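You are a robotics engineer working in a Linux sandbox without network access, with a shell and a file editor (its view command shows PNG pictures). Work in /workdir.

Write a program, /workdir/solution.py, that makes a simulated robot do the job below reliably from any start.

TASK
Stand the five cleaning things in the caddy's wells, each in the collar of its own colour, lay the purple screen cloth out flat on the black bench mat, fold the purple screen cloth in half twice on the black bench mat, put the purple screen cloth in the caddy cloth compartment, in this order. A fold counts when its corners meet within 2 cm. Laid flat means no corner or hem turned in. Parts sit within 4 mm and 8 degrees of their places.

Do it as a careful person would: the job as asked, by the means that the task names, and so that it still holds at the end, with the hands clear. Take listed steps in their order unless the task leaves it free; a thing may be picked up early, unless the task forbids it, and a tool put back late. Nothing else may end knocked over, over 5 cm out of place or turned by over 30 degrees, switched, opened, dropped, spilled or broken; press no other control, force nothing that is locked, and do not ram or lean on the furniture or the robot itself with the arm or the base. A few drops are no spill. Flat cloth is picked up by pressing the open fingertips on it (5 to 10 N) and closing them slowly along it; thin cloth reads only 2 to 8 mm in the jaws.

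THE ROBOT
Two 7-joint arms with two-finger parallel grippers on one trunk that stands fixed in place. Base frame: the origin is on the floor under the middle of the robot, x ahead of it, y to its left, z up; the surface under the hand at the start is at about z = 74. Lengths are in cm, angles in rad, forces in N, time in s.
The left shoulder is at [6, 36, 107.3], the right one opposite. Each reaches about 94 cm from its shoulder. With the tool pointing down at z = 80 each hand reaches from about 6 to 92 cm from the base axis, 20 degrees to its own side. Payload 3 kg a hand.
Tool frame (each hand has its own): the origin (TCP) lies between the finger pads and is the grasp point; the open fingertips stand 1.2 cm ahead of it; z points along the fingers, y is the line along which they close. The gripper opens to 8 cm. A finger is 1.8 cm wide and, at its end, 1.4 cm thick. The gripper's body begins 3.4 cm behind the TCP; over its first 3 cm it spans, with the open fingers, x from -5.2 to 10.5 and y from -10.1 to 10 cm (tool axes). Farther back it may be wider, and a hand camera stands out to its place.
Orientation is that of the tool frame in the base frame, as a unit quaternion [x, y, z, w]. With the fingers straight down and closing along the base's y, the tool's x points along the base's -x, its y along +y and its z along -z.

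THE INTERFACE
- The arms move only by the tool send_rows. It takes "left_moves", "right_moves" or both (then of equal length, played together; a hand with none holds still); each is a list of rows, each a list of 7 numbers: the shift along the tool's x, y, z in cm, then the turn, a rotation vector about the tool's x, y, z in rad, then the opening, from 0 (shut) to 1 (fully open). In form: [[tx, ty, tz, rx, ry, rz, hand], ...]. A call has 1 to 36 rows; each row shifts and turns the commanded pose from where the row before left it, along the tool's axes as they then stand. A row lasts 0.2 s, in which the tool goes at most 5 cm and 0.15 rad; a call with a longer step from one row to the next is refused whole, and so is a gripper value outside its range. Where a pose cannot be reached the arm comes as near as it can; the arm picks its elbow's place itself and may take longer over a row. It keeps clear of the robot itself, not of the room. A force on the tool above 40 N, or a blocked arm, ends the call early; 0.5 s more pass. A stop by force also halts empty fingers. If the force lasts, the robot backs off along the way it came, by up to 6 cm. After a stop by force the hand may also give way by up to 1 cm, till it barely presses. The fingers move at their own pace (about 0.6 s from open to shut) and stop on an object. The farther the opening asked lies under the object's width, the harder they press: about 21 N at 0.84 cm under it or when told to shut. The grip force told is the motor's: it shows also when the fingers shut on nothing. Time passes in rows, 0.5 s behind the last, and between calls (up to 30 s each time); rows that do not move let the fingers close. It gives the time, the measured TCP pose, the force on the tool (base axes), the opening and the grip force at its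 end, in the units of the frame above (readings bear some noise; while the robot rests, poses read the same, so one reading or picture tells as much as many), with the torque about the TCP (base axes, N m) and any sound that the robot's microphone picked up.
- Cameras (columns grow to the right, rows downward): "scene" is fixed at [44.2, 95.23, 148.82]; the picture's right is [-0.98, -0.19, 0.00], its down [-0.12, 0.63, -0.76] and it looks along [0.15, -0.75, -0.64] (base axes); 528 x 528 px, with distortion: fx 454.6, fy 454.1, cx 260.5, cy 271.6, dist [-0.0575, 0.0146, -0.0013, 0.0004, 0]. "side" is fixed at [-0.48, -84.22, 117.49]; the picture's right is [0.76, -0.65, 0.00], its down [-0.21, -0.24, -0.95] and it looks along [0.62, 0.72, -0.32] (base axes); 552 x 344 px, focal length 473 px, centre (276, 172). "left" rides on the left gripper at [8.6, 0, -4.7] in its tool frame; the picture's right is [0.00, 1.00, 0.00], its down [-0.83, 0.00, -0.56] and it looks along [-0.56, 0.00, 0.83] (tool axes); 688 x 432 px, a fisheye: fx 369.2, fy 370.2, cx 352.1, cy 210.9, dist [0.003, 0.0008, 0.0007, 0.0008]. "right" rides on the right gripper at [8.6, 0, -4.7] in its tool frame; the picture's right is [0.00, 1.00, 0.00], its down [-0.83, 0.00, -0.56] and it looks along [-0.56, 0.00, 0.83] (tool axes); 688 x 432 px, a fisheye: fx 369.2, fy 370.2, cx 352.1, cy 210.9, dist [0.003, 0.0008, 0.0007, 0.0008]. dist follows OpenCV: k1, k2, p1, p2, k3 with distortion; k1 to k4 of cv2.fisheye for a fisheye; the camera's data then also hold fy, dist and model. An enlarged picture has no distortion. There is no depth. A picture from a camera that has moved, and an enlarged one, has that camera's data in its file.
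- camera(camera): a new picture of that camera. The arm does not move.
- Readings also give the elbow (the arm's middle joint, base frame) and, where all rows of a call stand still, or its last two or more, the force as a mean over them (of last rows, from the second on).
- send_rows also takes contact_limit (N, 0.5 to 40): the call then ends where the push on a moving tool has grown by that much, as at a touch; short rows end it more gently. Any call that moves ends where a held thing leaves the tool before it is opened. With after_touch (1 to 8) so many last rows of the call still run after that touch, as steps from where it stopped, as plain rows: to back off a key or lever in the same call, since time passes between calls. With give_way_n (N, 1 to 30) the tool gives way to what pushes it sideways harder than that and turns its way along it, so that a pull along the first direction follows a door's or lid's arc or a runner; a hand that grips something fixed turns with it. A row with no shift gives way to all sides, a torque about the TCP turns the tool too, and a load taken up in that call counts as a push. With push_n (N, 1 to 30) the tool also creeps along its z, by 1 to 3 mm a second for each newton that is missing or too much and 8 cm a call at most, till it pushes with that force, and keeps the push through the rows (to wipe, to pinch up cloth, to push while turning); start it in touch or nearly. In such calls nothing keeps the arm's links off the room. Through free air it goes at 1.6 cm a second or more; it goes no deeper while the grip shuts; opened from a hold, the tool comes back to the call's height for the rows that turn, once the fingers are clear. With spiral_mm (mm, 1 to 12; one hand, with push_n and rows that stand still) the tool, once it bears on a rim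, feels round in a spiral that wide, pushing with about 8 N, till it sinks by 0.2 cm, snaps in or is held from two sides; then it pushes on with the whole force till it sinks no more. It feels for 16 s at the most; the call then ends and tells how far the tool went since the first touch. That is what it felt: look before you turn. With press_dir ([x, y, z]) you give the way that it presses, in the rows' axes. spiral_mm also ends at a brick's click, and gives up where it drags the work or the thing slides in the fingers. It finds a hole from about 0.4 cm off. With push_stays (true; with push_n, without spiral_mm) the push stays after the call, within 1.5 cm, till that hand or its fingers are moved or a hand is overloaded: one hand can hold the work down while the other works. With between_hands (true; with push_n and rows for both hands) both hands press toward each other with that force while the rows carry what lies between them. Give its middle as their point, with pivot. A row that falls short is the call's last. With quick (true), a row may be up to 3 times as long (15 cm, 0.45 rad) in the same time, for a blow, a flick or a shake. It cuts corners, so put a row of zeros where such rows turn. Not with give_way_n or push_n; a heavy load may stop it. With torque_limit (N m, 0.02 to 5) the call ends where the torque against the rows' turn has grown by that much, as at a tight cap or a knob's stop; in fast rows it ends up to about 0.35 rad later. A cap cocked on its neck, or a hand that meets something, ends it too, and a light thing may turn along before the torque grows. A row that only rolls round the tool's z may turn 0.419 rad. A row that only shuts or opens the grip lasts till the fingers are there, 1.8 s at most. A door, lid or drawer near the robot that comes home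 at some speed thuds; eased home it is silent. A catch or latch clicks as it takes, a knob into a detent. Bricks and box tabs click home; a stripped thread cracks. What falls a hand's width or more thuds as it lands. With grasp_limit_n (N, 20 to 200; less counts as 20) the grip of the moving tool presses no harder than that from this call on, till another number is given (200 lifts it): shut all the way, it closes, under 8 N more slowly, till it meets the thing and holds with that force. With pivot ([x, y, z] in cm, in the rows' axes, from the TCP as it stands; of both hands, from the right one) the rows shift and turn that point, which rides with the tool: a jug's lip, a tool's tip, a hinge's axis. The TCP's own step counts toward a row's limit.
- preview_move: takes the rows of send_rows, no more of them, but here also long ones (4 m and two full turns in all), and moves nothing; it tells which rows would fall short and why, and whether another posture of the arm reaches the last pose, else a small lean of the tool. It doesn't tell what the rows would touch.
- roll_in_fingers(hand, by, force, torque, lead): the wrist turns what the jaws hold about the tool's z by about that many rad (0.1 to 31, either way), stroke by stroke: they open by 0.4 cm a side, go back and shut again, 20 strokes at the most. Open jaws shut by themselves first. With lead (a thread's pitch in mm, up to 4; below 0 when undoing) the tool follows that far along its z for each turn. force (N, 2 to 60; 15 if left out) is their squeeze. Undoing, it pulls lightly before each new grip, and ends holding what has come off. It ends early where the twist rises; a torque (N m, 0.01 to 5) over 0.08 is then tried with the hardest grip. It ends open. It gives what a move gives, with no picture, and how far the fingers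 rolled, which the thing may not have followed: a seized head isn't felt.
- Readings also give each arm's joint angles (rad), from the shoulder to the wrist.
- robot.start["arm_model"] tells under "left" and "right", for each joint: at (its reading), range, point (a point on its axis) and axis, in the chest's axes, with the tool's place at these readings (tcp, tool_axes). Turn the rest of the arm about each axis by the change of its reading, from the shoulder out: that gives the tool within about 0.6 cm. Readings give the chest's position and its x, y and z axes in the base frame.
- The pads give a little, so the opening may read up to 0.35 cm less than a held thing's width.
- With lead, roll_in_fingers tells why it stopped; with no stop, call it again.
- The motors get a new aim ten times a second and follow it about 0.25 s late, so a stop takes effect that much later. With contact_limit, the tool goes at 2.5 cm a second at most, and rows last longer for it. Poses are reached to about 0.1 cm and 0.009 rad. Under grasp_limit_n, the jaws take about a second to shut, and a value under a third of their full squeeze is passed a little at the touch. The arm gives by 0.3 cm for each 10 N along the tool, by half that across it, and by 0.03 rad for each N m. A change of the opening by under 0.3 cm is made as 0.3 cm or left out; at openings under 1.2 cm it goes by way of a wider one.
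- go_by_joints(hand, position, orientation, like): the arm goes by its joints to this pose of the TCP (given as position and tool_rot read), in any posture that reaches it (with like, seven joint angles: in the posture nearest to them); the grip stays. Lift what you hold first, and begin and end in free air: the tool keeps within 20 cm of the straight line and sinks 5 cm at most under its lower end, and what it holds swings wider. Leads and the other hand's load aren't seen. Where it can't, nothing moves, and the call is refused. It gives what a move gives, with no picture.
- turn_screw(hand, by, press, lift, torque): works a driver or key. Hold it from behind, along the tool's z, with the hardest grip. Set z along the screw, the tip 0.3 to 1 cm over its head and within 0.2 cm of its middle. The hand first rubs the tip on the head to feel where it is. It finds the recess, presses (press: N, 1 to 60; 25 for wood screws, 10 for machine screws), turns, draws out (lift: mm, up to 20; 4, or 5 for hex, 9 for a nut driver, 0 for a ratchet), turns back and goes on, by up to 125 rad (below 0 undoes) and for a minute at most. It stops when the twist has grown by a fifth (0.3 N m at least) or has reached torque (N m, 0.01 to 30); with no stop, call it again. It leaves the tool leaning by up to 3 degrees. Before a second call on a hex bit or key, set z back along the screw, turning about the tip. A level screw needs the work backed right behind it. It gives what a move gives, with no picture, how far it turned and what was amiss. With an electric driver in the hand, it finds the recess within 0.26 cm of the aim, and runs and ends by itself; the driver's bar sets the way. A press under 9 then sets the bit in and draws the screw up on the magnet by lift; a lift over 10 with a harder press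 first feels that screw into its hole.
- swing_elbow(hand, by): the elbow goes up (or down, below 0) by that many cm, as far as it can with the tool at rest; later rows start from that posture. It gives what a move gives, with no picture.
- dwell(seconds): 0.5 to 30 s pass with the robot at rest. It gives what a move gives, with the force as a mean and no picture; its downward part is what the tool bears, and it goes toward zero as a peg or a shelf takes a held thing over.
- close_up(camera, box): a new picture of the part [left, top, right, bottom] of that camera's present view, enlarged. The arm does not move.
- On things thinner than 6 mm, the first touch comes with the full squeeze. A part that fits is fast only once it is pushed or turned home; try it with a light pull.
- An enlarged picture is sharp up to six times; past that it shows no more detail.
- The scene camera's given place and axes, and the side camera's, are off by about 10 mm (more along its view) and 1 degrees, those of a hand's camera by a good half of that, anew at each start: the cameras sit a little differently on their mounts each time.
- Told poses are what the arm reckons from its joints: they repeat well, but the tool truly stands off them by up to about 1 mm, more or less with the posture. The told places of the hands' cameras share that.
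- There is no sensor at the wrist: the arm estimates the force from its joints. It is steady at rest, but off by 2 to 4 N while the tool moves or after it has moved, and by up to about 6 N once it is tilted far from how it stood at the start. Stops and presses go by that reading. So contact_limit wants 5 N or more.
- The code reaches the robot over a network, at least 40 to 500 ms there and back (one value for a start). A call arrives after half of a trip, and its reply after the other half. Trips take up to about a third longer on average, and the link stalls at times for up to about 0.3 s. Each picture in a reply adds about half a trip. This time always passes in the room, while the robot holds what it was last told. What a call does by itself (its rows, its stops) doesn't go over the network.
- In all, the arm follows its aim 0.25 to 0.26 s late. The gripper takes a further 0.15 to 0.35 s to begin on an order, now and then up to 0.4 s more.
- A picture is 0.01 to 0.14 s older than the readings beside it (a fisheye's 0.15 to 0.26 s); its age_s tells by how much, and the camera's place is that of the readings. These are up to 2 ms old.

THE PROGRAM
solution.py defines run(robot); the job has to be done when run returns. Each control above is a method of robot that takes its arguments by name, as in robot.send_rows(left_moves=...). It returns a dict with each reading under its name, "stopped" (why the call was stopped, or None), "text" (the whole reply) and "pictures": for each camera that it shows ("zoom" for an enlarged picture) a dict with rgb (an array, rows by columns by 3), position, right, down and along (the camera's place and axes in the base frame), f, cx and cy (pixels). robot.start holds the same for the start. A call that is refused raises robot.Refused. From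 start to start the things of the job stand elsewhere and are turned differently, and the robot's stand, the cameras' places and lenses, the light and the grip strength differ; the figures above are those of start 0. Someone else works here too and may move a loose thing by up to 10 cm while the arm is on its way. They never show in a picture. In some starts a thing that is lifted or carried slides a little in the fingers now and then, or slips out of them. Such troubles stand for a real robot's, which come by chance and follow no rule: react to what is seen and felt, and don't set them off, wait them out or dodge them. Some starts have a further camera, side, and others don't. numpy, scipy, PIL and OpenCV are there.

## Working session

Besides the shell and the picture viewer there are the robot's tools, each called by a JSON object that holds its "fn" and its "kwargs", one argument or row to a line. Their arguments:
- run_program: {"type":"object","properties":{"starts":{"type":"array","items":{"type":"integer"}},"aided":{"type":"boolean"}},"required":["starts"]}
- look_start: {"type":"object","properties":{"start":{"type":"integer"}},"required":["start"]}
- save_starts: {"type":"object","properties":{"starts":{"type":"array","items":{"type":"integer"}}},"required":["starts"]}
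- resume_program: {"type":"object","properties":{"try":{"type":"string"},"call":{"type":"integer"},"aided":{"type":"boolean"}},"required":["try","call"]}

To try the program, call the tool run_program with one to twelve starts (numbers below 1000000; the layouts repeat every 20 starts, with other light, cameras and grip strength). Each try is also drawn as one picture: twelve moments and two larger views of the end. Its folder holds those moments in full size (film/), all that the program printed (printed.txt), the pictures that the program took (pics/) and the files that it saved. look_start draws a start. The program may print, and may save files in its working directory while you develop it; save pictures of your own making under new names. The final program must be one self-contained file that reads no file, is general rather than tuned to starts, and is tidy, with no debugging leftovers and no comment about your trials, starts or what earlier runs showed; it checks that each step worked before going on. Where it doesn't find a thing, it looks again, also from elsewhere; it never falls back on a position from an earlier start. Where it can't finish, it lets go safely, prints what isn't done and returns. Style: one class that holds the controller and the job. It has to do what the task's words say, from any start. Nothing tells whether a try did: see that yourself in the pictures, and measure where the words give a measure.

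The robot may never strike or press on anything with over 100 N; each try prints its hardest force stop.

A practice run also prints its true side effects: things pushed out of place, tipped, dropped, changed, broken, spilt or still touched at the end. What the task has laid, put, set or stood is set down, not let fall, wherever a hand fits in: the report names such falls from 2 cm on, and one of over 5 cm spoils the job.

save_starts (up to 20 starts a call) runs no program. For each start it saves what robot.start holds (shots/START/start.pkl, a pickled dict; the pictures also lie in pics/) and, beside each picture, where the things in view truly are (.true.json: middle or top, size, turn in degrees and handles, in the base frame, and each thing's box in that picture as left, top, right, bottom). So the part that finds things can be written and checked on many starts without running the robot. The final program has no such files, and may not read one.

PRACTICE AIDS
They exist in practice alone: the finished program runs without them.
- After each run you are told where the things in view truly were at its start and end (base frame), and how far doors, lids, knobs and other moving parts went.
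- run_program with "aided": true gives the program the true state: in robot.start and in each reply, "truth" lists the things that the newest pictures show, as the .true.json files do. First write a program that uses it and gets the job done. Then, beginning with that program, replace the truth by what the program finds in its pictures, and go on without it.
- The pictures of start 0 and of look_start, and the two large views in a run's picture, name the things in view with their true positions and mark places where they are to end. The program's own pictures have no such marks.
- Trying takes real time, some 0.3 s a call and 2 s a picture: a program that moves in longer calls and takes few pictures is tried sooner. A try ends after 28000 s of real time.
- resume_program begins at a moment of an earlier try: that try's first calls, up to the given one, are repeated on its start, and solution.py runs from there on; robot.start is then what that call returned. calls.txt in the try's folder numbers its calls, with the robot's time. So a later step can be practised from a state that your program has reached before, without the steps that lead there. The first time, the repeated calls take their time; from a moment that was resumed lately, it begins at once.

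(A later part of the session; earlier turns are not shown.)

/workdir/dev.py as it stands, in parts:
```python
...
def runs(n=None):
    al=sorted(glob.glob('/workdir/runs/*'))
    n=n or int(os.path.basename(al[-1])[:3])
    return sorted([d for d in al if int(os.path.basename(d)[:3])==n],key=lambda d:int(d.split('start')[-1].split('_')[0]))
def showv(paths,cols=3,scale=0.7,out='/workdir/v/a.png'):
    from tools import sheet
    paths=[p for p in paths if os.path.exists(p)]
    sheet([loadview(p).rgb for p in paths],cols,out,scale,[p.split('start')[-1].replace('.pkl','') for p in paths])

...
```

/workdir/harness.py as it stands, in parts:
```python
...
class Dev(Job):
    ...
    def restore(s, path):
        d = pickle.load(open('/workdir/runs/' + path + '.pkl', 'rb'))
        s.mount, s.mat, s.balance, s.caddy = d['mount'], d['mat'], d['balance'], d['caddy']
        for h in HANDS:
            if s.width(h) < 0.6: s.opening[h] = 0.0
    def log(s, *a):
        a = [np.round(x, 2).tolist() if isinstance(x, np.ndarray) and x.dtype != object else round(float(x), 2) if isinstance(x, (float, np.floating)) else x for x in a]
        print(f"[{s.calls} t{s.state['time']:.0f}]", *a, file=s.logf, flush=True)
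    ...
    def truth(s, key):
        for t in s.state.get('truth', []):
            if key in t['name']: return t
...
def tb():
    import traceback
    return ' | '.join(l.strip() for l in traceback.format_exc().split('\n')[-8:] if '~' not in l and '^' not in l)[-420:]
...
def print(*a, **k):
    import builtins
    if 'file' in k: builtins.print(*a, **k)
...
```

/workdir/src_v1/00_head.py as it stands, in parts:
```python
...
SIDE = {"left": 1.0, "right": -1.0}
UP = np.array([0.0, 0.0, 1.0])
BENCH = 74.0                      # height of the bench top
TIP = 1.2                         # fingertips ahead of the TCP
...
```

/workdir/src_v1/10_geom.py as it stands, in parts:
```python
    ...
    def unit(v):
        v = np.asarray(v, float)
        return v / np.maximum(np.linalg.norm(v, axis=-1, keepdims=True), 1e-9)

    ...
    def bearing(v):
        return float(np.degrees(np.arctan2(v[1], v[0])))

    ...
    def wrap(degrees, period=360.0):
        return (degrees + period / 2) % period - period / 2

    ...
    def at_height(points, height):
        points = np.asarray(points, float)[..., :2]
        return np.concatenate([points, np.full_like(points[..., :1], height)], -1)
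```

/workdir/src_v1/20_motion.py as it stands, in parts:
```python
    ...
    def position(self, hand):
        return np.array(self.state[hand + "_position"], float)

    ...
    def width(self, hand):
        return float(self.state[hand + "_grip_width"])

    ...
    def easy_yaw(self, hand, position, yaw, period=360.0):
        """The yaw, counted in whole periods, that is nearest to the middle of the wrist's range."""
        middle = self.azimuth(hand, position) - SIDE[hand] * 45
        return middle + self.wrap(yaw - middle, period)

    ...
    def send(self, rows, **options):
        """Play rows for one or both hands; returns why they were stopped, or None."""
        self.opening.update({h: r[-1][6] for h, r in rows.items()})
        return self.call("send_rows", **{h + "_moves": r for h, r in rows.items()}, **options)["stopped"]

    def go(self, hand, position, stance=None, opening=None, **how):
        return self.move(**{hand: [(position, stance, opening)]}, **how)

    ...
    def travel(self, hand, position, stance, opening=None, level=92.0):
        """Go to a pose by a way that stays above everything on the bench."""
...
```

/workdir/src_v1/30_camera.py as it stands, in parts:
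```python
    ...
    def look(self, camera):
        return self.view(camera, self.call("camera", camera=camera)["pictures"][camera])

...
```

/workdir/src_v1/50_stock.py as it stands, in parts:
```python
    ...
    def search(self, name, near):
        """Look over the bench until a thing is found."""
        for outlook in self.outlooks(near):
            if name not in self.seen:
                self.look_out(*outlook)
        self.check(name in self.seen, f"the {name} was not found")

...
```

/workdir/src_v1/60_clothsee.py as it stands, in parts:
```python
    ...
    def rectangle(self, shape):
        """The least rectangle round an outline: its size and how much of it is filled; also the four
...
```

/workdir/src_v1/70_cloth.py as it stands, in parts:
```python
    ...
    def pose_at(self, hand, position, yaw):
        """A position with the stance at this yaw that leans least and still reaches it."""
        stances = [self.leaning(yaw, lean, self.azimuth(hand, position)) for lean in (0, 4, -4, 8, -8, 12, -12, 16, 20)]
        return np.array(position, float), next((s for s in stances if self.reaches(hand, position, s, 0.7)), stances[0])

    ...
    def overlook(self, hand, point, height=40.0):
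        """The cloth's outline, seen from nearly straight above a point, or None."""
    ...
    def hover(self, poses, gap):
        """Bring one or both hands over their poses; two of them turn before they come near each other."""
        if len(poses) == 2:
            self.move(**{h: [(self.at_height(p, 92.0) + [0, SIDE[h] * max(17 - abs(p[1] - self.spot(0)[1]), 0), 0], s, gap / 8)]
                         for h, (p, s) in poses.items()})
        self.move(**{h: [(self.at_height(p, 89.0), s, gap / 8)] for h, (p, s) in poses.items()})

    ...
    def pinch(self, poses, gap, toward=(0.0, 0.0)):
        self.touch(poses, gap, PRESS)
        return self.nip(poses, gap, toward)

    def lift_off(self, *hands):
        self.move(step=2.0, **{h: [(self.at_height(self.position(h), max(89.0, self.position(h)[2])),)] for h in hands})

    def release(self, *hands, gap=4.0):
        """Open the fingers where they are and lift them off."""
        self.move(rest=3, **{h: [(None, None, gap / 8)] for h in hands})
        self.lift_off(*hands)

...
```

View /workdir/v/a.png

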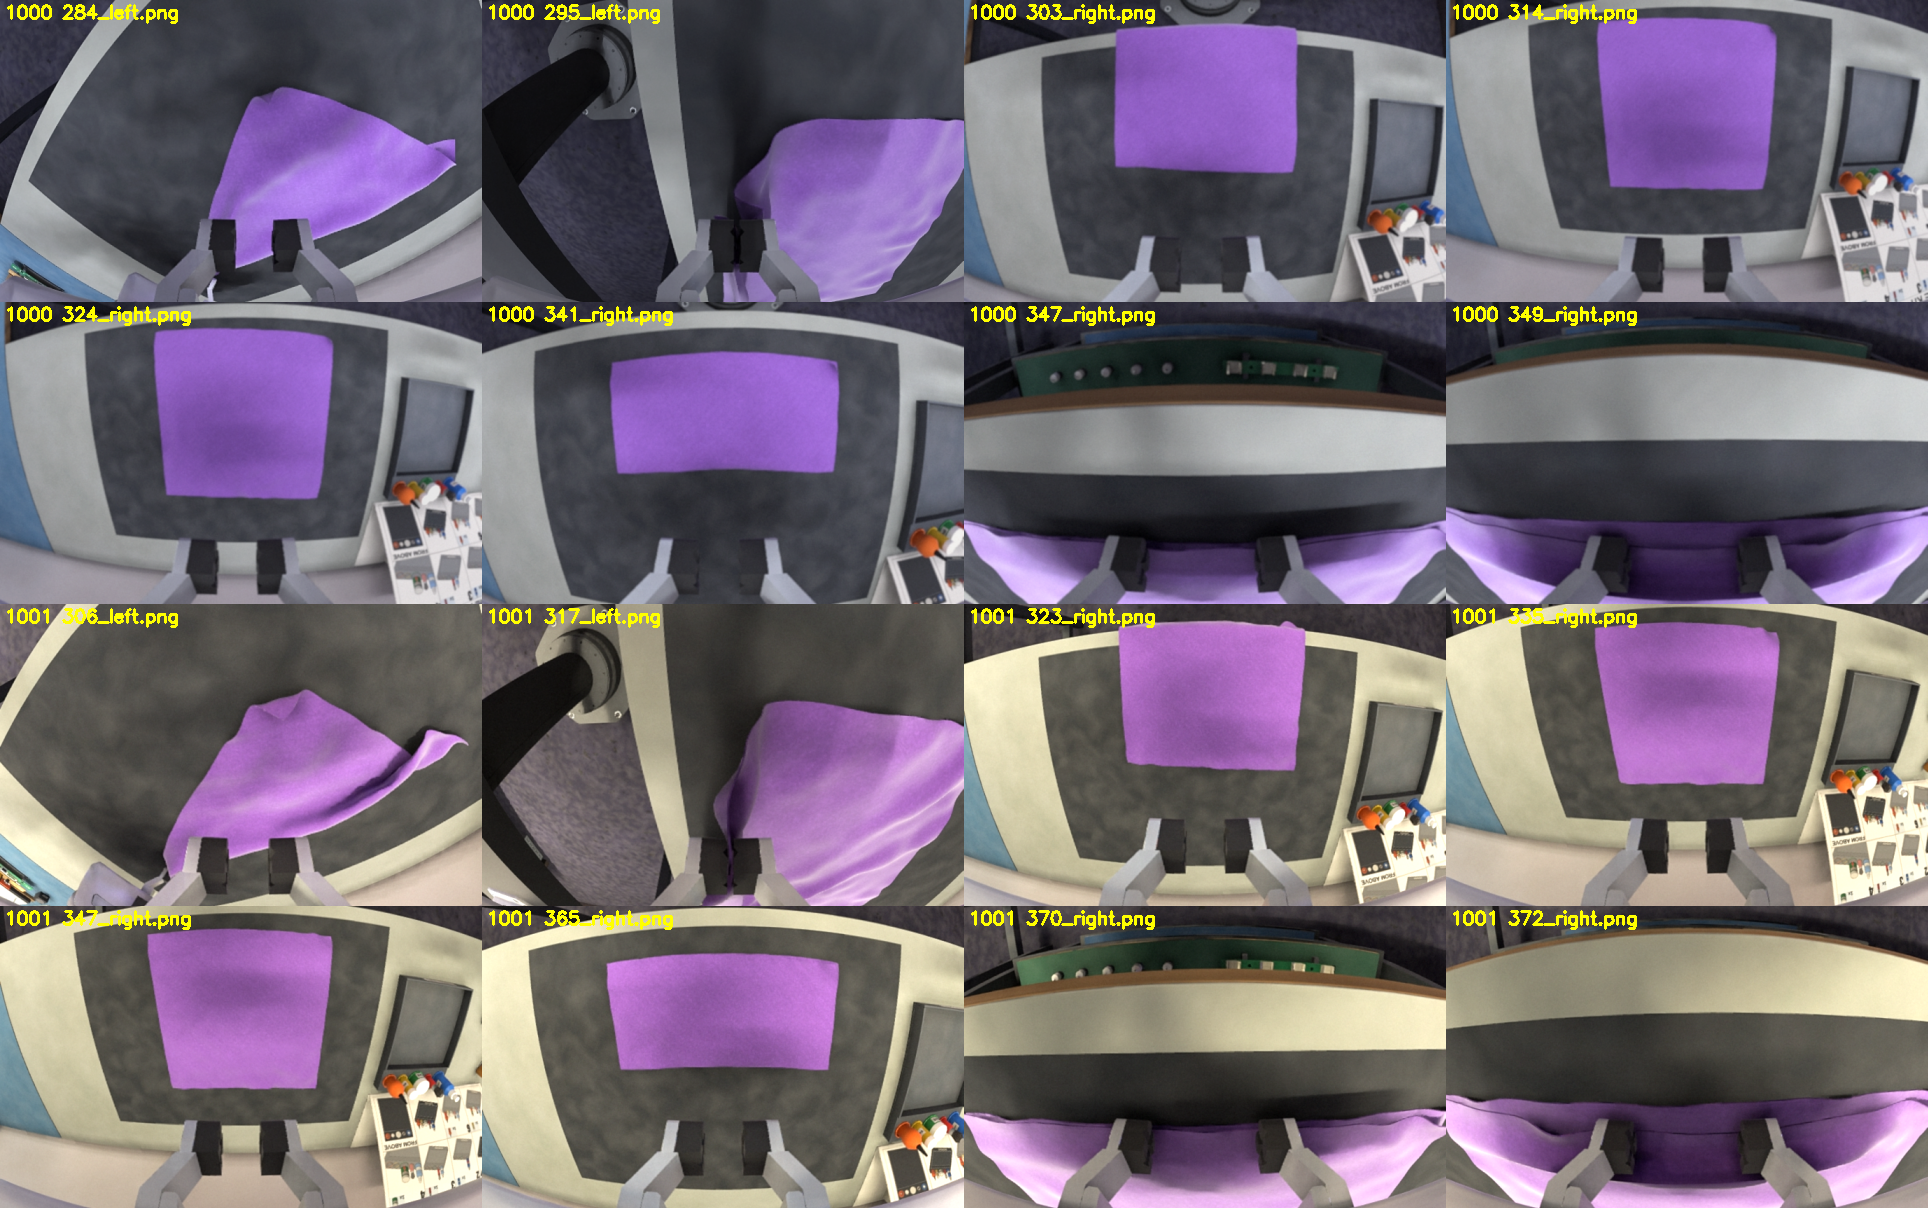

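```bash
cd /workdir; python3 - <<'E'
import dev,re
for n in (57,58,60,62,63):
  for d in dev.runs(n):
    L=open(d+'/log.txt').read().split('\n'); out=[]
    for l in L:
        m=re.search(r'BOX (\d) .*size \[(.*?)\] fill (\S+) gaps \[(.*?)\] \| open (\S+) top (\S+) d .* z (\S+)',l)
        if m and float(m[5])>0.95: out.append(f"F{m[1]} g[{m[4]}] o{m[5]} z{float(m[7])-74:.1f}")
        elif m and m[1] in '23': out.append(f"B{m[1]} z{float(m[7])-74:.1f}")
        elif 'SMOOTH' in l: out.append('sm')
        elif 'LAY done' in l: out.append('|')
    print(n,d.split('start')[-1],' '.join(out))
E
```

```text
57 120 | | F1 g[0.6, 0.3, 0.5, 1.1] o1.0 z2.3 sm F1 g[0.5, 0.3, 0.6, 0.3] o1.0 z1.7 B2 z0.7 | F1 g[0.4, 0.7, 0.8, 0.3] o0.99 z2.1 sm F1 g[0.4, 0.7, 0.4, 0.4] o0.99 z1.4 B2 z0.7 B3 z0.7 B3 z0.7
57 124 | | F1 g[0.5, 0.6, 0.4, 0.3] o1.0 z0.4 B2 z0.2 | F1 g[0.7, 0.5, 0.2, 0.6] o1.0 z0.3 B2 z0.2 B3 z0.3 B3 z0.3 B3 z1.0
57 127 | F1 g[0.4, 0.7, 0.4, 0.2] o0.99 z0.6 B2 z0.6 B3 z0.9 B3 z0.9 B3 z1.3
57 129 | F0 g[0.6, 0.3, 0.1, 2.4] o0.99 z1.8 sm F1 g[0.6, 0.4, 0.1, 0.7] o0.99 z1.9 B2 z0.8 B3 z0.6 B3 z0.6
57 134 | F1 g[0.3, 0.6, 0.4, 0.1] o1.0 z0.9 B2 z0.3 B3 z0.3 B3 z0.3 B3 z0.9
57 138 |
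57 140 | | F0 g[0.2, 0.5, 1.6, 0.5] o1.0 z0.8 sm F0 g[0.2, 0.5, 1.7, 0.4] o1.0 z0.8 sm F0 g[0.3, 0.6, 1.6, 0.5] o1.0 z0.8
57 144 | F1 g[0.3, 0.6, 0.3, 0.2] o0.98 z0.8 B2 z0.3 B3 z0.5 B3 z0.5 B3 z1.1
57 147 | F1 g[0.4, 0.6, 0.2, 0.1] o1.0 z0.9 B2 z0.4 B3 z0.6 B3 z0.6 B3 z1.2
57 149 | F1 g[0.5, 0.7, 0.3, 0.1] o0.99 z0.4 B2 z0.2 | | F0 g[0.5, 0.5, 1.3, 0.5] o0.99 z2.5 sm F1 g[0.4, 0.4, 0.6, 0.6] o0.99 z2.1 B2 z0.4 B3 z0.9 B3 z0.9 B3 z1.2
57 154 | F1 g[0.4, 0.7, 0.4, 0.4] o0.98 z0.6 B2 z0.5 B3 z0.4 B3 z0.4 | F1 g[0.5, 0.2, 0.1, 0.5] o1.0 z0.3 B2 z0.2 B3 z0.4 B3 z0.4 B3 z0.9
57 158 | F0 g[0.3, 0.6, 0.5, 0.1] o0.96 z0.6 | F1 g[0.4, 0.2, 0.3, 0.8] o1.0 z0.9 B2 z0.8 B3 z0.3 B3 z0.3
58 160 | | F1 g[0.4, 0.3, 0.2, 0.4] o1.0 z0.4 B2 z0.8 B3 z1.1 B3 z1.1 | |
58 164 | F1 g[0.8, 0.4, 0.2, 0.6] o0.97 z0.4 B2 z0.4 B3 z0.4 B3 z0.4 B3 z0.9
58 167 | F1 g[0.4, 0.7, 0.4, 0.4] o1.0 z0.9 B2 z0.2 B3 z0.5 B3 z0.5 | F1 g[0.2, 0.4, 0.4, 0.3] o0.99 z0.3 B2 z0.5 B3 z0.7 B3 z0.7 B3 z1.2
58 169 | F1 g[0.7, 0.5, 0.2, 0.8] o0.99 z0.8 sm F1 g[0.5, 0.6, 0.1, 0.8] o0.99 z0.8 B2 z1.0
58 172 | F1 g[0.4, 0.7, 0.2, 0.1] o0.99 z0.7 B2 z0.2 | F1 g[0.6, 0.6, 0.3, 0.5] o0.99 z1.8 B2 z0.2 B3 z0.4 B3 z0.4 |
58 173 | F1 g[0.3, 0.3, 0.5, 0.1] o0.99 z0.5 B2 z0.5 B3 z0.4 B3 z0.4 | F0 g[0.7, 0.4, 0.2, 0.6] o0.97 z0.1 | F1 g[0.6, 0.4, 0.3, 0.6] o0.99 z0.1 B2 z0.6 B3 z0.9 B3 z0.9 B3 z1.4
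58 174 | F1 g[0.4, 0.6, 0.4, 0.2] o0.99 z0.6 B2 z0.4 | | sm | F1 g[0.6, 0.4, 0.5, 0.3] o1.0 z1.5 B2 z0.5 B3 z0.7
58 175 | F1 g[0.5, 0.9, 0.7, 0.1] o0.99 z0.4 sm F1 g[0.5, 0.8, 0.8, 0.1] o0.99 z0.4 B2 z0.5 B3 z0.6 B3 z0.6 B3 z1.1
58 176 | F1 g[0.4, 0.8, 0.5, 0.3] o0.99 z0.8 B2 z0.2 | F1 g[0.2, 0.2, 0.3, 0.3] o0.98 z1.0 B2 z1.3
58 177 | F1 g[0.4, 0.7, 0.6, 0.2] o1.0 z0.6 B2 z0.5 B3 z0.7 B3 z0.7 B3 z1.2
58 178 | | F1 g[0.6, 0.4, 0.3, 0.9] o0.99 z0.6 sm F1 g[0.6, 0.4, 0.3, 0.8] o0.99 z0.6 B2 z0.2 B3 z0.5 B3 z0.5 B3 z1.0
58 179 | F1 g[0.3, 0.7, 0.6, 0.1] o0.99 z1.4 B2 z0.8 B2 z0.8 | F1 g[0.3, 0.8, 0.6, 0.2] o1.0 z1.4 B2 z0.6 B3 z0.5 | F1 g[0.8, 0.4, 0.1, 0.9] o1.0 z1.3 sm F1 g[0.9, 0.4, 0.1, 0.7] o1.0 z1.3 B2 z1.4 B3 z1.5 B3 z1.5
60 261 | F1 g[0.3, 0.6, 0.4, 0.4] o0.99 z0.2 B2 z0.3 B2 z0.3 B2 z0.3 | F1 g[0.3, 0.7, 0.3, 0.4] o1.0 z0.3 B2 z0.3 B2 z0.3 B2 z0.3
60 262 
60 267 | F1 g[0.5, 0.7, 0.5, 0.1] o0.99 z0.7 B2 z0.2 B2 z0.2 B2 z0.2 | F1 g[0.6, 0.8, 0.6, 0.1] o0.99 z0.7 B2 z0.2 B2 z0.2 B2 z0.2
60 272 | F1 g[0.4, 0.7, 0.4, 0.1] o1.0 z0.6 B2 z0.2
60 276 | F1 g[0.4, 0.9, 0.6, 0.4] o1.0 z0.4 sm F1 g[0.5, 0.7, 0.5, 0.3] o1.0 z0.4 B2 z0.6
60 279 | F1 g[0.4, 0.7, 0.6, 0.2] o0.99 z0.7 B2 z0.4 B2 z0.4 B2 z0.4 | F1 g[0.4, 0.7, 0.5, 0.1] o1.0 z0.7 B2 z0.4 B2 z0.4 B2 z0.4
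60 283 | F1 g[0.2, 0.6, 0.9, 0.1] o0.99 z0.3 sm F1 g[0.2, 0.6, 0.9, 0.1] o0.99 z0.3 B2 z0.9 B2 z0.8 B2 z0.8 | F1 g[0.3, 0.8, 0.9, 0.2] o1.0 z0.3 sm F1 g[0.2, 0.8, 0.9, 0.2] o1.0 z0.3 B2 z0.8 B2 z0.7
60 286 | F1 g[0.7, 0.3, 0.1, 0.8] o1.0 z0.7 B2 z1.0 B3 z0.4 B3 z0.4 B3 z0.9
60 287 | F1 g[0.3, 0.6, 0.4, 0.1] o0.99 z1.0 B2 z0.4 B2 z0.4 B2 z0.4 | F1 g[0.4, 0.8, 0.8, 0.1] o0.99 z0.6 sm F1 g[0.4, 0.8, 0.6, 0.2] o0.99 z0.6 B2 z0.2 B2 z0.3
60 292 | | F1 g[0.3, 0.6, 0.2, 0.5] o1.0 z0.5 B2 z0.6
60 295 | F0 g[0.6, 0.5, 0.1, 1.5] o0.99 z0.4 sm F0 g[0.6, 0.5, 0.1, 1.5] o0.99 z0.4 sm F0 g[0.6, 0.5, 0.2, 1.4] o0.99 z0.4 | F0 g[0.6, 0.5, 0.1, 1.5] o0.99 z0.3 sm F0 g[0.5, 0.5, 0.1, 1.5] o0.99 z0.3 sm F0 g[0.6, 0.5, 0.1, 1.5] o0.99 z0.3 | F0 g[0.6, 0.4, 0.2, 1.4] o1.0 z0.3 sm F0 g[0.5, 0.5, 0.2, 1.5] o1.0 z0.3 sm F0 g[0.7, 0.5, 0.1, 1.4] o1.0 z0.3
60 296 | F1 g[0.3, 0.6, 0.6, 0.3] o1.0 z0.6 B2 z0.2
62 320 | F0 g[0.6, 0.2, 0.1, 2.0] o0.99 z2.1 sm F1 g[0.6, 0.3, 0.1, 0.5] o0.99 z1.7 B2 z0.2 B3 z0.5 B3 z0.5
62 321 | F1 g[0.2, 0.8, 0.3, 0.1] o1.0 z0.4 B2 z0.2 B3 z0.3 B3 z0.3 B3 z0.9
62 327 | F1 g[0.5, 0.5, 0.5, 0.4] o0.99 z0.2 B2 z0.2 B3 z0.5 B3 z0.5
62 332 | F1 g[0.4, 0.6, 0.6, 0.2] o1.0 z1.1 B2 z0.2 B3 z0.3 B3 z0.3
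62 344 | F1 g[0.6, 0.3, 0.5, 0.2] o0.99 z0.7 B2 z0.8 B2 z0.8 B2 z0.8
62 349 | F0 g[0.8, 0.8, 0.1, 0.5] o0.96 z0.4
62 356 | F1 g[0.3, 0.8, 0.3, 0.1] o1.0 z0.9 B2 z0.3 B2 z0.3
62 363 | F1 g[0.3, 0.7, 0.9, 0.3] o0.99 z0.7 sm F1 g[0.3, 0.7, 0.4, 0.3] o0.99 z0.7 B2 z0.6
62 374 | F1 g[0.3, 0.5, 0.5, 0.1] o0.98 z0.5 B2 z0.3 B3 z0.5 B3 z0.5 B3 z1.0
62 379 | F0 g[0.6, 0.2, 0.2, 0.3] o0.97 z0.8 | F1 g[0.2, 0.5, 0.5, 0.1] o1.0 z0.4
62 387 | F0 g[0.4, 0.6, 2.3, 0.1] o0.96 z0.1 sm F0 g[0.3, 0.6, 2.4, 0.1] o0.96 z0.1 sm F0 g[0.3, 0.6, 2.4, 0.2] o0.96 z0.1 | F0 g[0.3, 0.4, 2.3, 0.1] o0.96 z0.1 sm F0 g[0.4, 0.5, 2.4, 0.1] o0.96 z0.1 sm F0 g[0.5, 0.4, 2.4, 0.2] o0.96 z0.1
62 396 | F1 g[0.4, 0.5, 0.3, 0.0] o1.0 z0.8 B2 z1.0 B2 z1.0 B2 z1.0
63 400 | | F1 g[0.5, 0.3, 0.0, 0.3] o1.0 z0.4 B2 z0.4 B3 z0.2 B3 z0.2 B3 z0.8
63 401 | F1 g[0.3, 0.5, 0.5, 0.2] o0.99 z1.1 B2 z0.2 B3 z0.4 B3 z0.4 B3 z0.9
63 402 | F1 g[0.4, 0.7, 0.5, 0.2] o1.0 z0.5 B2 z0.5 B3 z0.6 B3 z0.6 B3 z1.1
63 403 | F1 g[0.3, 0.8, 0.4, 0.3] o0.99 z0.6 sm F1 g[0.5, 0.7, 0.5, 0.2] o0.99 z0.6 B2 z0.2 B3 z0.4 B3 z0.4
63 404 | F1 g[0.3, 0.6, 0.6, 0.2] o1.0 z0.6 B2 z0.7 B3 z0.8 B3 z0.8 B3 z1.3
63 405 | F1 g[0.3, 0.7, 0.5, 0.4] o1.0 z0.7 B2 z0.5 B3 z0.3 B3 z0.3 B3 z0.8
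63 407 | F1 g[0.3, 0.7, 0.6, 0.1] o1.0 z0.6 B2 z0.4 B3 z0.6 B3 z0.6 B3 z1.1
63 409 | F1 g[0.3, 0.6, 0.5, 0.3] o1.0 z0.1 B2 z0.3 B3 z0.3 B3 z0.3 B3 z0.8
63 410 | F0 g[0.5, 0.7, 1.3, 0.2] o0.99 z0.8 sm F0 g[0.4, 0.8, 1.5, 0.1] o1.0 z0.8 sm F0 g[0.4, 0.7, 1.3, 0.2] o1.0 z0.8 | F1 g[0.4, 0.6, 0.6, 0.2] o1.0 z0.7 B2 z1.0 B3 z1.2 B3 z1.2 B3 z1.7
63 412 | F1 g[0.4, 0.6, 0.6, 0.0] o0.99 z0.6 B2 z0.2 B3 z0.3 B3 z0.3 B3 z0.9
63 413 | F1 g[0.5, 0.6, 0.3, 0.1] o0.99 z1.2 B2 z0.4 B3 z0.4 B3 z0.4 B3 z1.0
63 414 | F0 g[0.9, 0.6, 0.1, 0.7] o0.97 z0.5 sm F0 g[0.8, 0.5, 0.1, 0.5] o0.97 z0.5 | F1 g[0.3, 0.6, 0.7, 0.3] o1.0 z0.1 B2 z0.2 B3 z0.5 B3 z0.5 B3 z1.0
```

```bash
cd /workdir && grep -n -E "BOX|SMOOTH|LAY done|trailing|cloth" runs/062_start320/log.txt | cut -c1-220 | head -20; ls runs/062_start320/*.pkl; grep -n -E "BOX|SMOOTH" runs/057_start129/log.txt | cut -c1-200; grep -n camera runs/064_start1000/calls.txt | tail -14; ls runs/064_start1000/pics/*.png | tail -14
```

```text
2:[21 t29] BOX 0 at [66.2, -39.9] size [13.9, 18.4] fill 0.72 gaps [1.1, 1.6, 2.9, 2.5] | open 0.19 top 81.5 d [7.1, 7.1, 7.8, 9.1, 11.6, 15.9] z 76.5
3:[31 t63]   trailing [56.3, -15.7] 100 1.3 dist 10.6 err 0.2
5:[44 t98]   trailing [48.9, -9.1] 83 1.5 dist 35.9 err 0.5
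9:[63 t146]   trailing [61.2, -3.4] 91 0.8 dist 20.1 err 0.2
11:[70 t162] BOX 0 at [69.0, -3.4] size [15.4, 38.7] fill 0.52 gaps [4.1, 0.4, 0.6, 2.7] | open 0.3 top 78.4 d [4.2, 18.0, 21.2, 22.2, 22.3, 38.1] z 74.4
13:[83 t196]   trailing [58.4, -5.7] 85 0.8 dist 38.3 err 0.1
16:[101 t244]   trailing [56.7, 1.2] 92 1.1 dist 27.8 err 0.3
19:[120 t296] BOX 0 at [52.8, -1.4] size [24.2, 32.0] fill 0.95 gaps [0.4, 0.1, 0.1, 2.4] | open 0.76 top 76.2 d [23.0, 24.7, 29.5, 30.4, 36.1, 40.2] z 76.2
21:[128 t317] LAY done
22:[132 t324] BOX 0 at [62.8, -1.7] size [32.8, 31.8] fill 0.95 gaps [0.6, 0.2, 0.1, 2.0] | open 0.99 top 76.1 d [29.2, 29.7, 31.0, 31.6, 40.6, 45.0] z 76.1
23:[135 t336] SMOOTH done
24:[137 t339] BOX 1 at [62.8, -1.6] size [32.8, 31.7] fill 0.96 gaps [0.6, 0.3, 0.1, 0.5] | open 0.99 top 75.7 d [30.4, 30.9, 31.0, 31.6, 42.5, 45.0] z 75.7
27:[153 t385] BOX 2 at [55.4, -2.3] size [16.3, 32.6] fill 0.95 gaps [0.4, 0.4, 0.2, 0.4] | open 0.51 top 74.7 d [0.9, 0.9, 30.5, 31.4, 31.4, 32.3] z 74.2
40:[181 t454] BOX 3 at [55.8, -1.6] size [16.0, 16.4] fill 0.94 gaps [0.1, 0.3, 1.8, 0.9] | open 0.25 top 76.4 d [0.3, 0.3, 0.5, 0.5, 0.6, 0.6] z 74.5
43:[188 t468] BOX 3 at [55.8, -1.6] size [16.0, 16.4] fill 0.94 gaps [0.2, 0.2, 1.7, 0.9] | open 0.25 top 76.4 d [0.3, 0.3, 0.5, 0.5, 0.6, 0.6] z 74.5
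runs/062_start320/arch158.pkl
runs/062_start320/arch160.pkl
runs/062_start320/arch162.pkl
runs/062_start320/arch169.pkl
runs/062_start320/v002_left.pkl
runs/062_start320/v003_right.pkl
runs/062_start320/v005_left.pkl
runs/062_start320/v006_right.pkl
runs/062_start320/v008_left.pkl
runs/062_start320/v009_right.pkl
runs/062_start320/v011_left.pkl
runs/062_start320/v012_right.pkl
runs/062_start320/v014_left.pkl
runs/062_start320/v015_right.pkl
runs/062_start320/v018_left.pkl
runs/062_start320/v021_right.pkl
runs/062_start320/v031_right.pkl
runs/062_start320/v033_right.pkl
runs/062_start320/v044_left.pkl
runs/062_start320/v046_left.pkl
runs/062_start320/v063_left.pkl
runs/062_start320/v070_right.pkl
runs/062_start320/v072_right.pkl
runs/062_start320/v083_left.pkl
runs/062_start320/v085_left.pkl
runs/062_start320/v101_left.pkl
runs/062_start320/v103_left.pkl
runs/062_start320/v113_left.pkl
runs/062_start320/v120_right.pkl
runs/062_start320/v132_right.pkl
runs/062_start320/v137_right.pkl
runs/062_start320/v153_right.pkl
runs/062_start320/v181_right.pkl
runs/062_start320/v185_left.pkl
runs/062_start320/v188_left.pkl
33:[211 t391] BOX 0 at [55.8, -46.8] size [10.9, 19.9] fill 0.68 gaps [0.7, 2.4, 1.8, 3.3] | open 0.16 top 83.0 d [3.4, 8.1, 9.8, 10.1, 16.5, 18.6] z 77.5
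40:[260 t506] BOX 0 at [42.8, -36.5] size [19.2, 20.4] fill 0.65 gaps [1.2, 1.5, 0.6, 0.9] | open 0.24 top 78.7 d [4.9, 6.7, 7.2, 8.6, 12.1, 13.8] z 74.1
51:[330 t683] BOX 0 at [42.6, -4.4] size [24.9, 31.9] fill 0.93 gaps [0.3, 0.2, 0.2, 2.4] | open 0.76 top 75.8 d [23.7, 24.7, 28.7, 30.3, 35.3, 40.7] z 75.8
54:[342 t705] BOX 0 at [52.7, -4.9] size [32.7, 32.0] fill 0.95 gaps [0.6, 0.3, 0.1, 2.4] | open 0.99 top 75.8 d [28.7, 29.5, 31.1, 31.3, 40.1, 45.0] z 75.8
55:[345 t716] SMOOTH done
56:[347 t719] BOX 1 at [52.8, -4.8] size [33.0, 32.0] fill 0.95 gaps [0.6, 0.4, 0.1, 0.7] | open 0.99 top 75.9 d [30.3, 30.7, 31.1, 31.3, 42.3, 45.0] z 75.9
59:[364 t764] BOX 2 at [51.3, -5.2] size [16.5, 32.8] fill 0.94 gaps [0.5, 0.5, 0.1, 0.5] | open 0.51 top 75.2 d [0.8, 1.2, 30.6, 31.4, 31.5, 32.3] z 74.8
67:[393 t839] BOX 3 at [45.5, -4.2] size [16.7, 16.5] fill 0.94 gaps [0.1, 0.1, 0.8, 1.0] | open 0.25 top 75.7 d [0.6, 0.7, 0.9, 1.0, 1.3, 1.3] z 74.6
70:[399 t849] BOX 3 at [45.5, -4.2] size [16.7, 16.4] fill 0.95 gaps [0.1, 0.1, 0.7, 0.9] | open 0.25 top 75.7 d [0.6, 0.7, 0.9, 1.0, 1.3, 1.3] z 74.6
74:[412 t878] BOX 0 at [52.3, 33.4] size [16.1, 17.8] fill 0.94 gaps [0.9, 0.7, 1.2, 0.2] | open 0.26 top 76.9 d [0.5, 0.6, 1.4, 1.4, 1.7, 1.8] z 75.2
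238:238 531.7 s camera
240:240 534.8 s camera
250:250 570.9 s camera
257:257 586.5 s camera
268:268 615.0 s camera
277:277 640.0 s camera
293:293 686.2 s camera
298:298 693.6 s camera
300:300 696.5 s camera
318:318 750.8 s camera
322:322 759.0 s camera
324:324 763.0 s camera
337:337 796.2 s camera
339:339 798.7 s camera
runs/064_start1000/pics/282_left.png
runs/064_start1000/pics/284_left.png
runs/064_start1000/pics/295_left.png
runs/064_start1000/pics/303_right.png
runs/064_start1000/pics/314_right.png
runs/064_start1000/pics/324_right.png
runs/064_start1000/pics/341_right.png
runs/064_start1000/pics/347_right.png
runs/064_start1000/pics/349_right.png
runs/064_start1000/pics/368_right.png
runs/064_start1000/pics/372_left.png
runs/064_start1000/pics/375_left.png
runs/064_start1000/pics/388_left.png
runs/064_start1000/pics/390_left.png
```

```bash
cd /workdir && cat > exp11.py <<'E'
def run(robot):
    j = Dev(robot); j.cap = 9999; j.restore('062_start320/v137_right')
    def measure(tag):
        sh = j.overlook('right', tip + 8 * (-out), 26.0)
        c = np.array(j.truth('purple')['own_corners']); k = np.argmin(np.linalg.norm(c[:, :2] - tip, axis=1))
        j.log('M', tag, c[k], 'all z', c[:, 2]); return c[k]
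    try:
        box = j.rectangle(j.overlook('right', np.array([62.8, -1.6]), 46.0))
        tip = box.tips[3]; out = j.unit(tip - box.middle); hand = 'right'
        measure('start')
        yaw = j.wrap(j.bearing(out) + SIDE[hand] * 20, 180) - SIDE[hand] * 20
        for force, places, rest in ((8, (1.0,), 8), (8, (2.2,), 8), (8, (3.4,), 8), (20, (3.4, 2.2, 1.0), 15), (30, (4.0, 2.8, 1.6), 30)):
            end, stance = j.pose_at(hand, j.at_height(tip, BENCH + TIP + 0.4), yaw)
            o = j.at_height(out, 0.0)
            j.travel(hand, end - 7 * o + 3 * UP, stance, 0.0)
            j.go(hand, end - 7 * o, step=0.5)
            for p in places:
                j.go(hand, end - p * o, step=0.4)
                j.send({hand: [[0.0] * 7] * rest}, push_n=force); j.log('  pressed', j.position(hand), j.force(hand))
                j.go(hand, end - p * o, step=0.4)
            j.go(hand, end + 0.5 * o, step=0.4)
            j.lift_off(hand)
            measure(f'{force} {places}')
    except Exception as e:
        j.log(tb())
    j.log('END')
E
python3 dev.py exp11.py
```

```text
(no output)
```

{"fn": "resume_program", "kwargs": {
  "try": "062_start320",
  "call": 137,
  "aided": true
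}}

```text
start 320: the program ran to its end; ended at 475 s after 61 calls; force stops 0; side effects: none; picture: runs/065_start320/film.png
truly, at the start (base frame, cm): blue screen spray middle [46.2, -47.1, 79.5], turned -112.0 degrees; red screen brush middle [45.6, 38.8, 78.5], turned -114.0 degrees; green polish jar middle [47.3, 32.2, 76.9], turned 23.0 degrees; yellow swab tube middle [47.9, -37.4, 78.0], turned 66.0 degrees; orange dust blower middle [80.0, -42.7, 79.2], turned -68.0 degrees; purple screen cloth middle [64.8, -40.8, 76.1], its own corners [[56.8, -34.7, 76.5], [64.1, -39.6, 74.1], [70.8, -41.8, 74.1], [63.9, -32.5, 74.1]], 19% lying open; black bench mat top [66.5, -4.0, 74.0], turned -90.0 degrees; caddy cloth compartment top [62.6, 38.5, 74.5], turned 90.0 degrees; screen care caddy middle [65.2, 38.5, 75.5], turned -90.0 degrees
truly, at the end (base frame, cm): blue screen spray middle [46.2, -47.1, 79.5], turned -112.0 degrees; red screen brush middle [45.6, 38.8, 78.5], turned -114.0 degrees; green polish jar middle [47.3, 32.2, 76.9], turned 23.0 degrees; yellow swab tube middle [47.9, -37.4, 78.0], turned 66.0 degrees; orange dust blower middle [80.0, -42.7, 79.2], turned -68.0 degrees; purple screen cloth middle [72.0, -11.0, 74.1], its own corners [[56.0, -26.7, 74.1], [87.2, -26.3, 75.5], [88.0, 4.7, 74.3], [56.6, 4.4, 74.1]], 100% lying open; black bench mat top [66.5, -4.0, 74.0], turned -90.0 degrees; caddy cloth compartment top [62.6, 38.5, 74.5], turned 90.0 degrees; grey replacement remote middle [53.7, 60.5, 74.9], turned 2.0 degrees; screen care caddy middle [65.2, 38.5, 75.5], turned -90.0 degrees
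```

```bash
cd /workdir; cat runs/065_start320/log.txt; ls runs/065_start320/*.pkl
```

```text
[2 t341] BOX 1 at [62.8, -1.7] size [32.8, 31.8] fill 0.95 gaps [0.6, 0.2, 0.2, 0.5] | open 0.99 top 75.7 d [30.4, 30.9, 31.0, 31.6, 42.5, 45.0] z 75.7
[4 t344] M start [77.6, -16.0, 75.7] all z [74.1, 75.7, 74.3, 74.1]
[8 t356]   pressed [78.08, -16.25, 75.31] [-4.2, 0.4, 8.5]
[13 t363] M 8 (1.0,) [78.7, -16.9, 75.5] all z [74.1, 75.5, 74.3, 74.1]
[17 t374]   pressed [77.36, -15.3, 75.33] [-4.2, 0.8, 8.0]
[22 t382] M 8 (2.2,) [80.3, -18.8, 75.4] all z [74.1, 75.4, 74.3, 74.1]
[26 t393]   pressed [76.34, -14.5, 75.31] [-4.8, -2.0, 8.5]
[31 t401] M 8 (3.4,) [81.7, -20.3, 75.4] all z [74.1, 75.4, 74.3, 74.1]
[35 t414]   pressed [76.47, -14.5, 75.29] [-7.9, -1.0, 19.0]
[38 t420]   pressed [76.91, -15.15, 75.3] [-8.7, 3.0, 19.7]
[41 t426]   pressed [78.08, -16.32, 75.3] [-8.4, 2.2, 20.6]
[46 t433] M 20 (3.4, 2.2, 1.0) [84.3, -22.8, 75.5] all z [74.1, 75.5, 74.3, 74.1]
[50 t448]   pressed [76.1, -14.03, 75.3] [-11.0, -1.6, 30.5]
[53 t457]   pressed [76.4, -14.58, 75.29] [-9.4, 6.7, 29.3]
[56 t467]   pressed [77.53, -15.83, 75.3] [-12.0, 4.7, 29.8]
[61 t475] M 30 (4.0, 2.8, 1.6) [87.2, -26.3, 75.5] all z [74.1, 75.5, 74.3, 74.1]
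[61 t475] END
runs/065_start320/v002_right.pkl
runs/065_start320/v004_right.pkl
runs/065_start320/v013_right.pkl
runs/065_start320/v022_right.pkl
runs/065_start320/v031_right.pkl
runs/065_start320/v046_right.pkl
runs/065_start320/v061_right.pkl
```

```bash
cd /workdir && cat > exp11.py <<'E'
def run(robot):
    j = Dev(robot); j.cap = 9999; j.restore('062_start320/v137_right')
    def measure(tag):
        box = j.rectangle(j.overlook('right', np.array([62.8, -1.6]), 46.0))
        c = np.array(j.truth('purple')['own_corners']); k = np.argmin(np.linalg.norm(c[:, :2] - box.tips[3], axis=1))
        j.log('M', tag, c[k], 'in', np.linalg.norm(c[k, :2] - box.tips[3]))
        j.overlook('right', box.tips[3] + [-4, 4], 22.0)
        return box
    try:
        box = measure('start'); hand = 'right'
        for d, gap in ((2.6, 2.5), (2.2, 1.8), (3.2, 3.5)):
            tip = box.tips[3]; out = j.unit(tip - box.middle)
            yaw = j.easy_yaw(hand, tip, j.bearing(out) + 90, 180)
            pose = j.pose_at(hand, j.at_height(tip - d * out, BENCH + 2), yaw); j.log('pose', np.array(pose[1]))
            j.hover({hand: pose}, gap)
            ok = j.pinch({hand: pose}, gap); j.log('pinch', ok, j.width(hand))
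            if ok: j.look(hand); j.release(hand, gap=gap)
            box = measure(f'{d} {gap}')
    except Exception as e:
        j.log(tb())
    j.log('END')
E
python3 dev.py exp11.py
```

```text
(no output)
```

{"fn": "resume_program", "kwargs": {
  "try": "062_start320",
  "call": 137,
  "aided": true
}}

```text
start 320: the program ran to its end; ended at 417 s after 43 calls; force stops 0; side effects: none; picture: runs/066_start320/film.png
truly, at the start (base frame, cm): blue screen spray middle [46.2, -47.1, 79.5], turned -112.0 degrees; red screen brush middle [45.6, 38.8, 78.5], turned -114.0 degrees; green polish jar middle [47.3, 32.2, 76.9], turned 23.0 degrees; yellow swab tube middle [47.9, -37.4, 78.0], turned 66.0 degrees; orange dust blower middle [80.0, -42.7, 79.2], turned -68.0 degrees; purple screen cloth middle [64.8, -40.8, 76.1], its own corners [[56.8, -34.7, 76.5], [64.1, -39.6, 74.1], [70.8, -41.8, 74.1], [63.9, -32.5, 74.1]], 19% lying open; black bench mat top [66.5, -4.0, 74.0], turned -90.0 degrees; caddy cloth compartment top [62.6, 38.5, 74.5], turned 90.0 degrees; screen care caddy middle [65.2, 38.5, 75.5], turned -90.0 degrees
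truly, at the end (base frame, cm): blue screen spray middle [46.2, -47.1, 79.5], turned -112.0 degrees; red screen brush middle [45.6, 38.8, 78.5], turned -114.0 degrees; green polish jar middle [47.3, 32.2, 76.9], turned 23.0 degrees; yellow swab tube middle [47.9, -37.4, 78.0], turned 66.0 degrees; orange dust blower middle [80.0, -42.7, 79.2], turned -68.0 degrees; purple screen cloth middle [64.4, -3.0, 74.1], its own corners [[49.0, -19.2, 74.1], [79.3, -16.7, 76.2], [79.9, 13.2, 74.3], [48.5, 11.9, 74.1]], 99% lying open; black bench mat top [66.5, -4.0, 74.0], turned -90.0 degrees; caddy cloth compartment top [62.6, 38.5, 74.5], turned 90.0 degrees; grey replacement remote middle [53.7, 60.5, 74.9], turned 2.0 degrees; screen care caddy middle [65.2, 38.5, 75.5], turned -90.0 degrees
```

```bash
cd /workdir; cat runs/066_start320/log.txt; python3 - <<'E'
import dev,glob
dev.showv(sorted(glob.glob('runs/066_start320/v*.pkl')),4,0.7)
E
```

```text
[2 t341] BOX 1 at [62.9, -1.7] size [32.8, 31.9] fill 0.96 gaps [0.5, 0.3, 0.1, 0.5] | open 0.99 top 75.7 d [30.4, 30.9, 31.0, 31.6, 42.5, 45.0] z 75.7
[2 t341] M start [77.6, -16.0, 75.7] in 1.46
[4 t344] pose [46.25, 0.0, -0.0]
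[10 t357] pinch ok r 0.18 20.8
[10 t357] pinch True 0.18
[15 t364] BOX 0 at [63.1, -1.9] size [32.4, 32.0] fill 0.96 gaps [0.5, 0.2, 0.1, 1.3] | open 0.99 top 75.9 d [30.0, 30.2, 31.3, 31.4, 41.9, 44.9] z 75.9
[15 t364] M 2.6 2.5 [77.6, -15.6, 75.9] in 2.22
[17 t368] pose [46.28, 0.0, -0.0]
[23 t382] pinch ok r 0.15 35.7
[23 t382] pinch True 0.15
[28 t390] BOX 0 at [63.5, -2.2] size [32.4, 32.1] fill 0.97 gaps [0.5, 0.2, 0.3, 1.2] | open 0.99 top 75.9 d [30.4, 30.4, 31.3, 31.3, 42.2, 45.0] z 75.9
[28 t390] M 2.2 1.8 [78.1, -16.1, 75.9] in 2.27
[30 t393] pose [46.44, 0.0, -0.0]
[36 t406] pinch ok r 0.22 36.1
[36 t406] pinch True 0.22
[41 t414] BOX 0 at [64.5, -3.1] size [32.3, 32.1] fill 0.97 gaps [0.6, 0.2, 0.2, 1.3] | open 0.99 top 76.2 d [30.0, 30.5, 31.1, 31.4, 42.1, 44.8] z 76.2
[41 t414] M 3.2 3.5 [79.3, -16.7, 76.2] in 2.39
[43 t417] END
```

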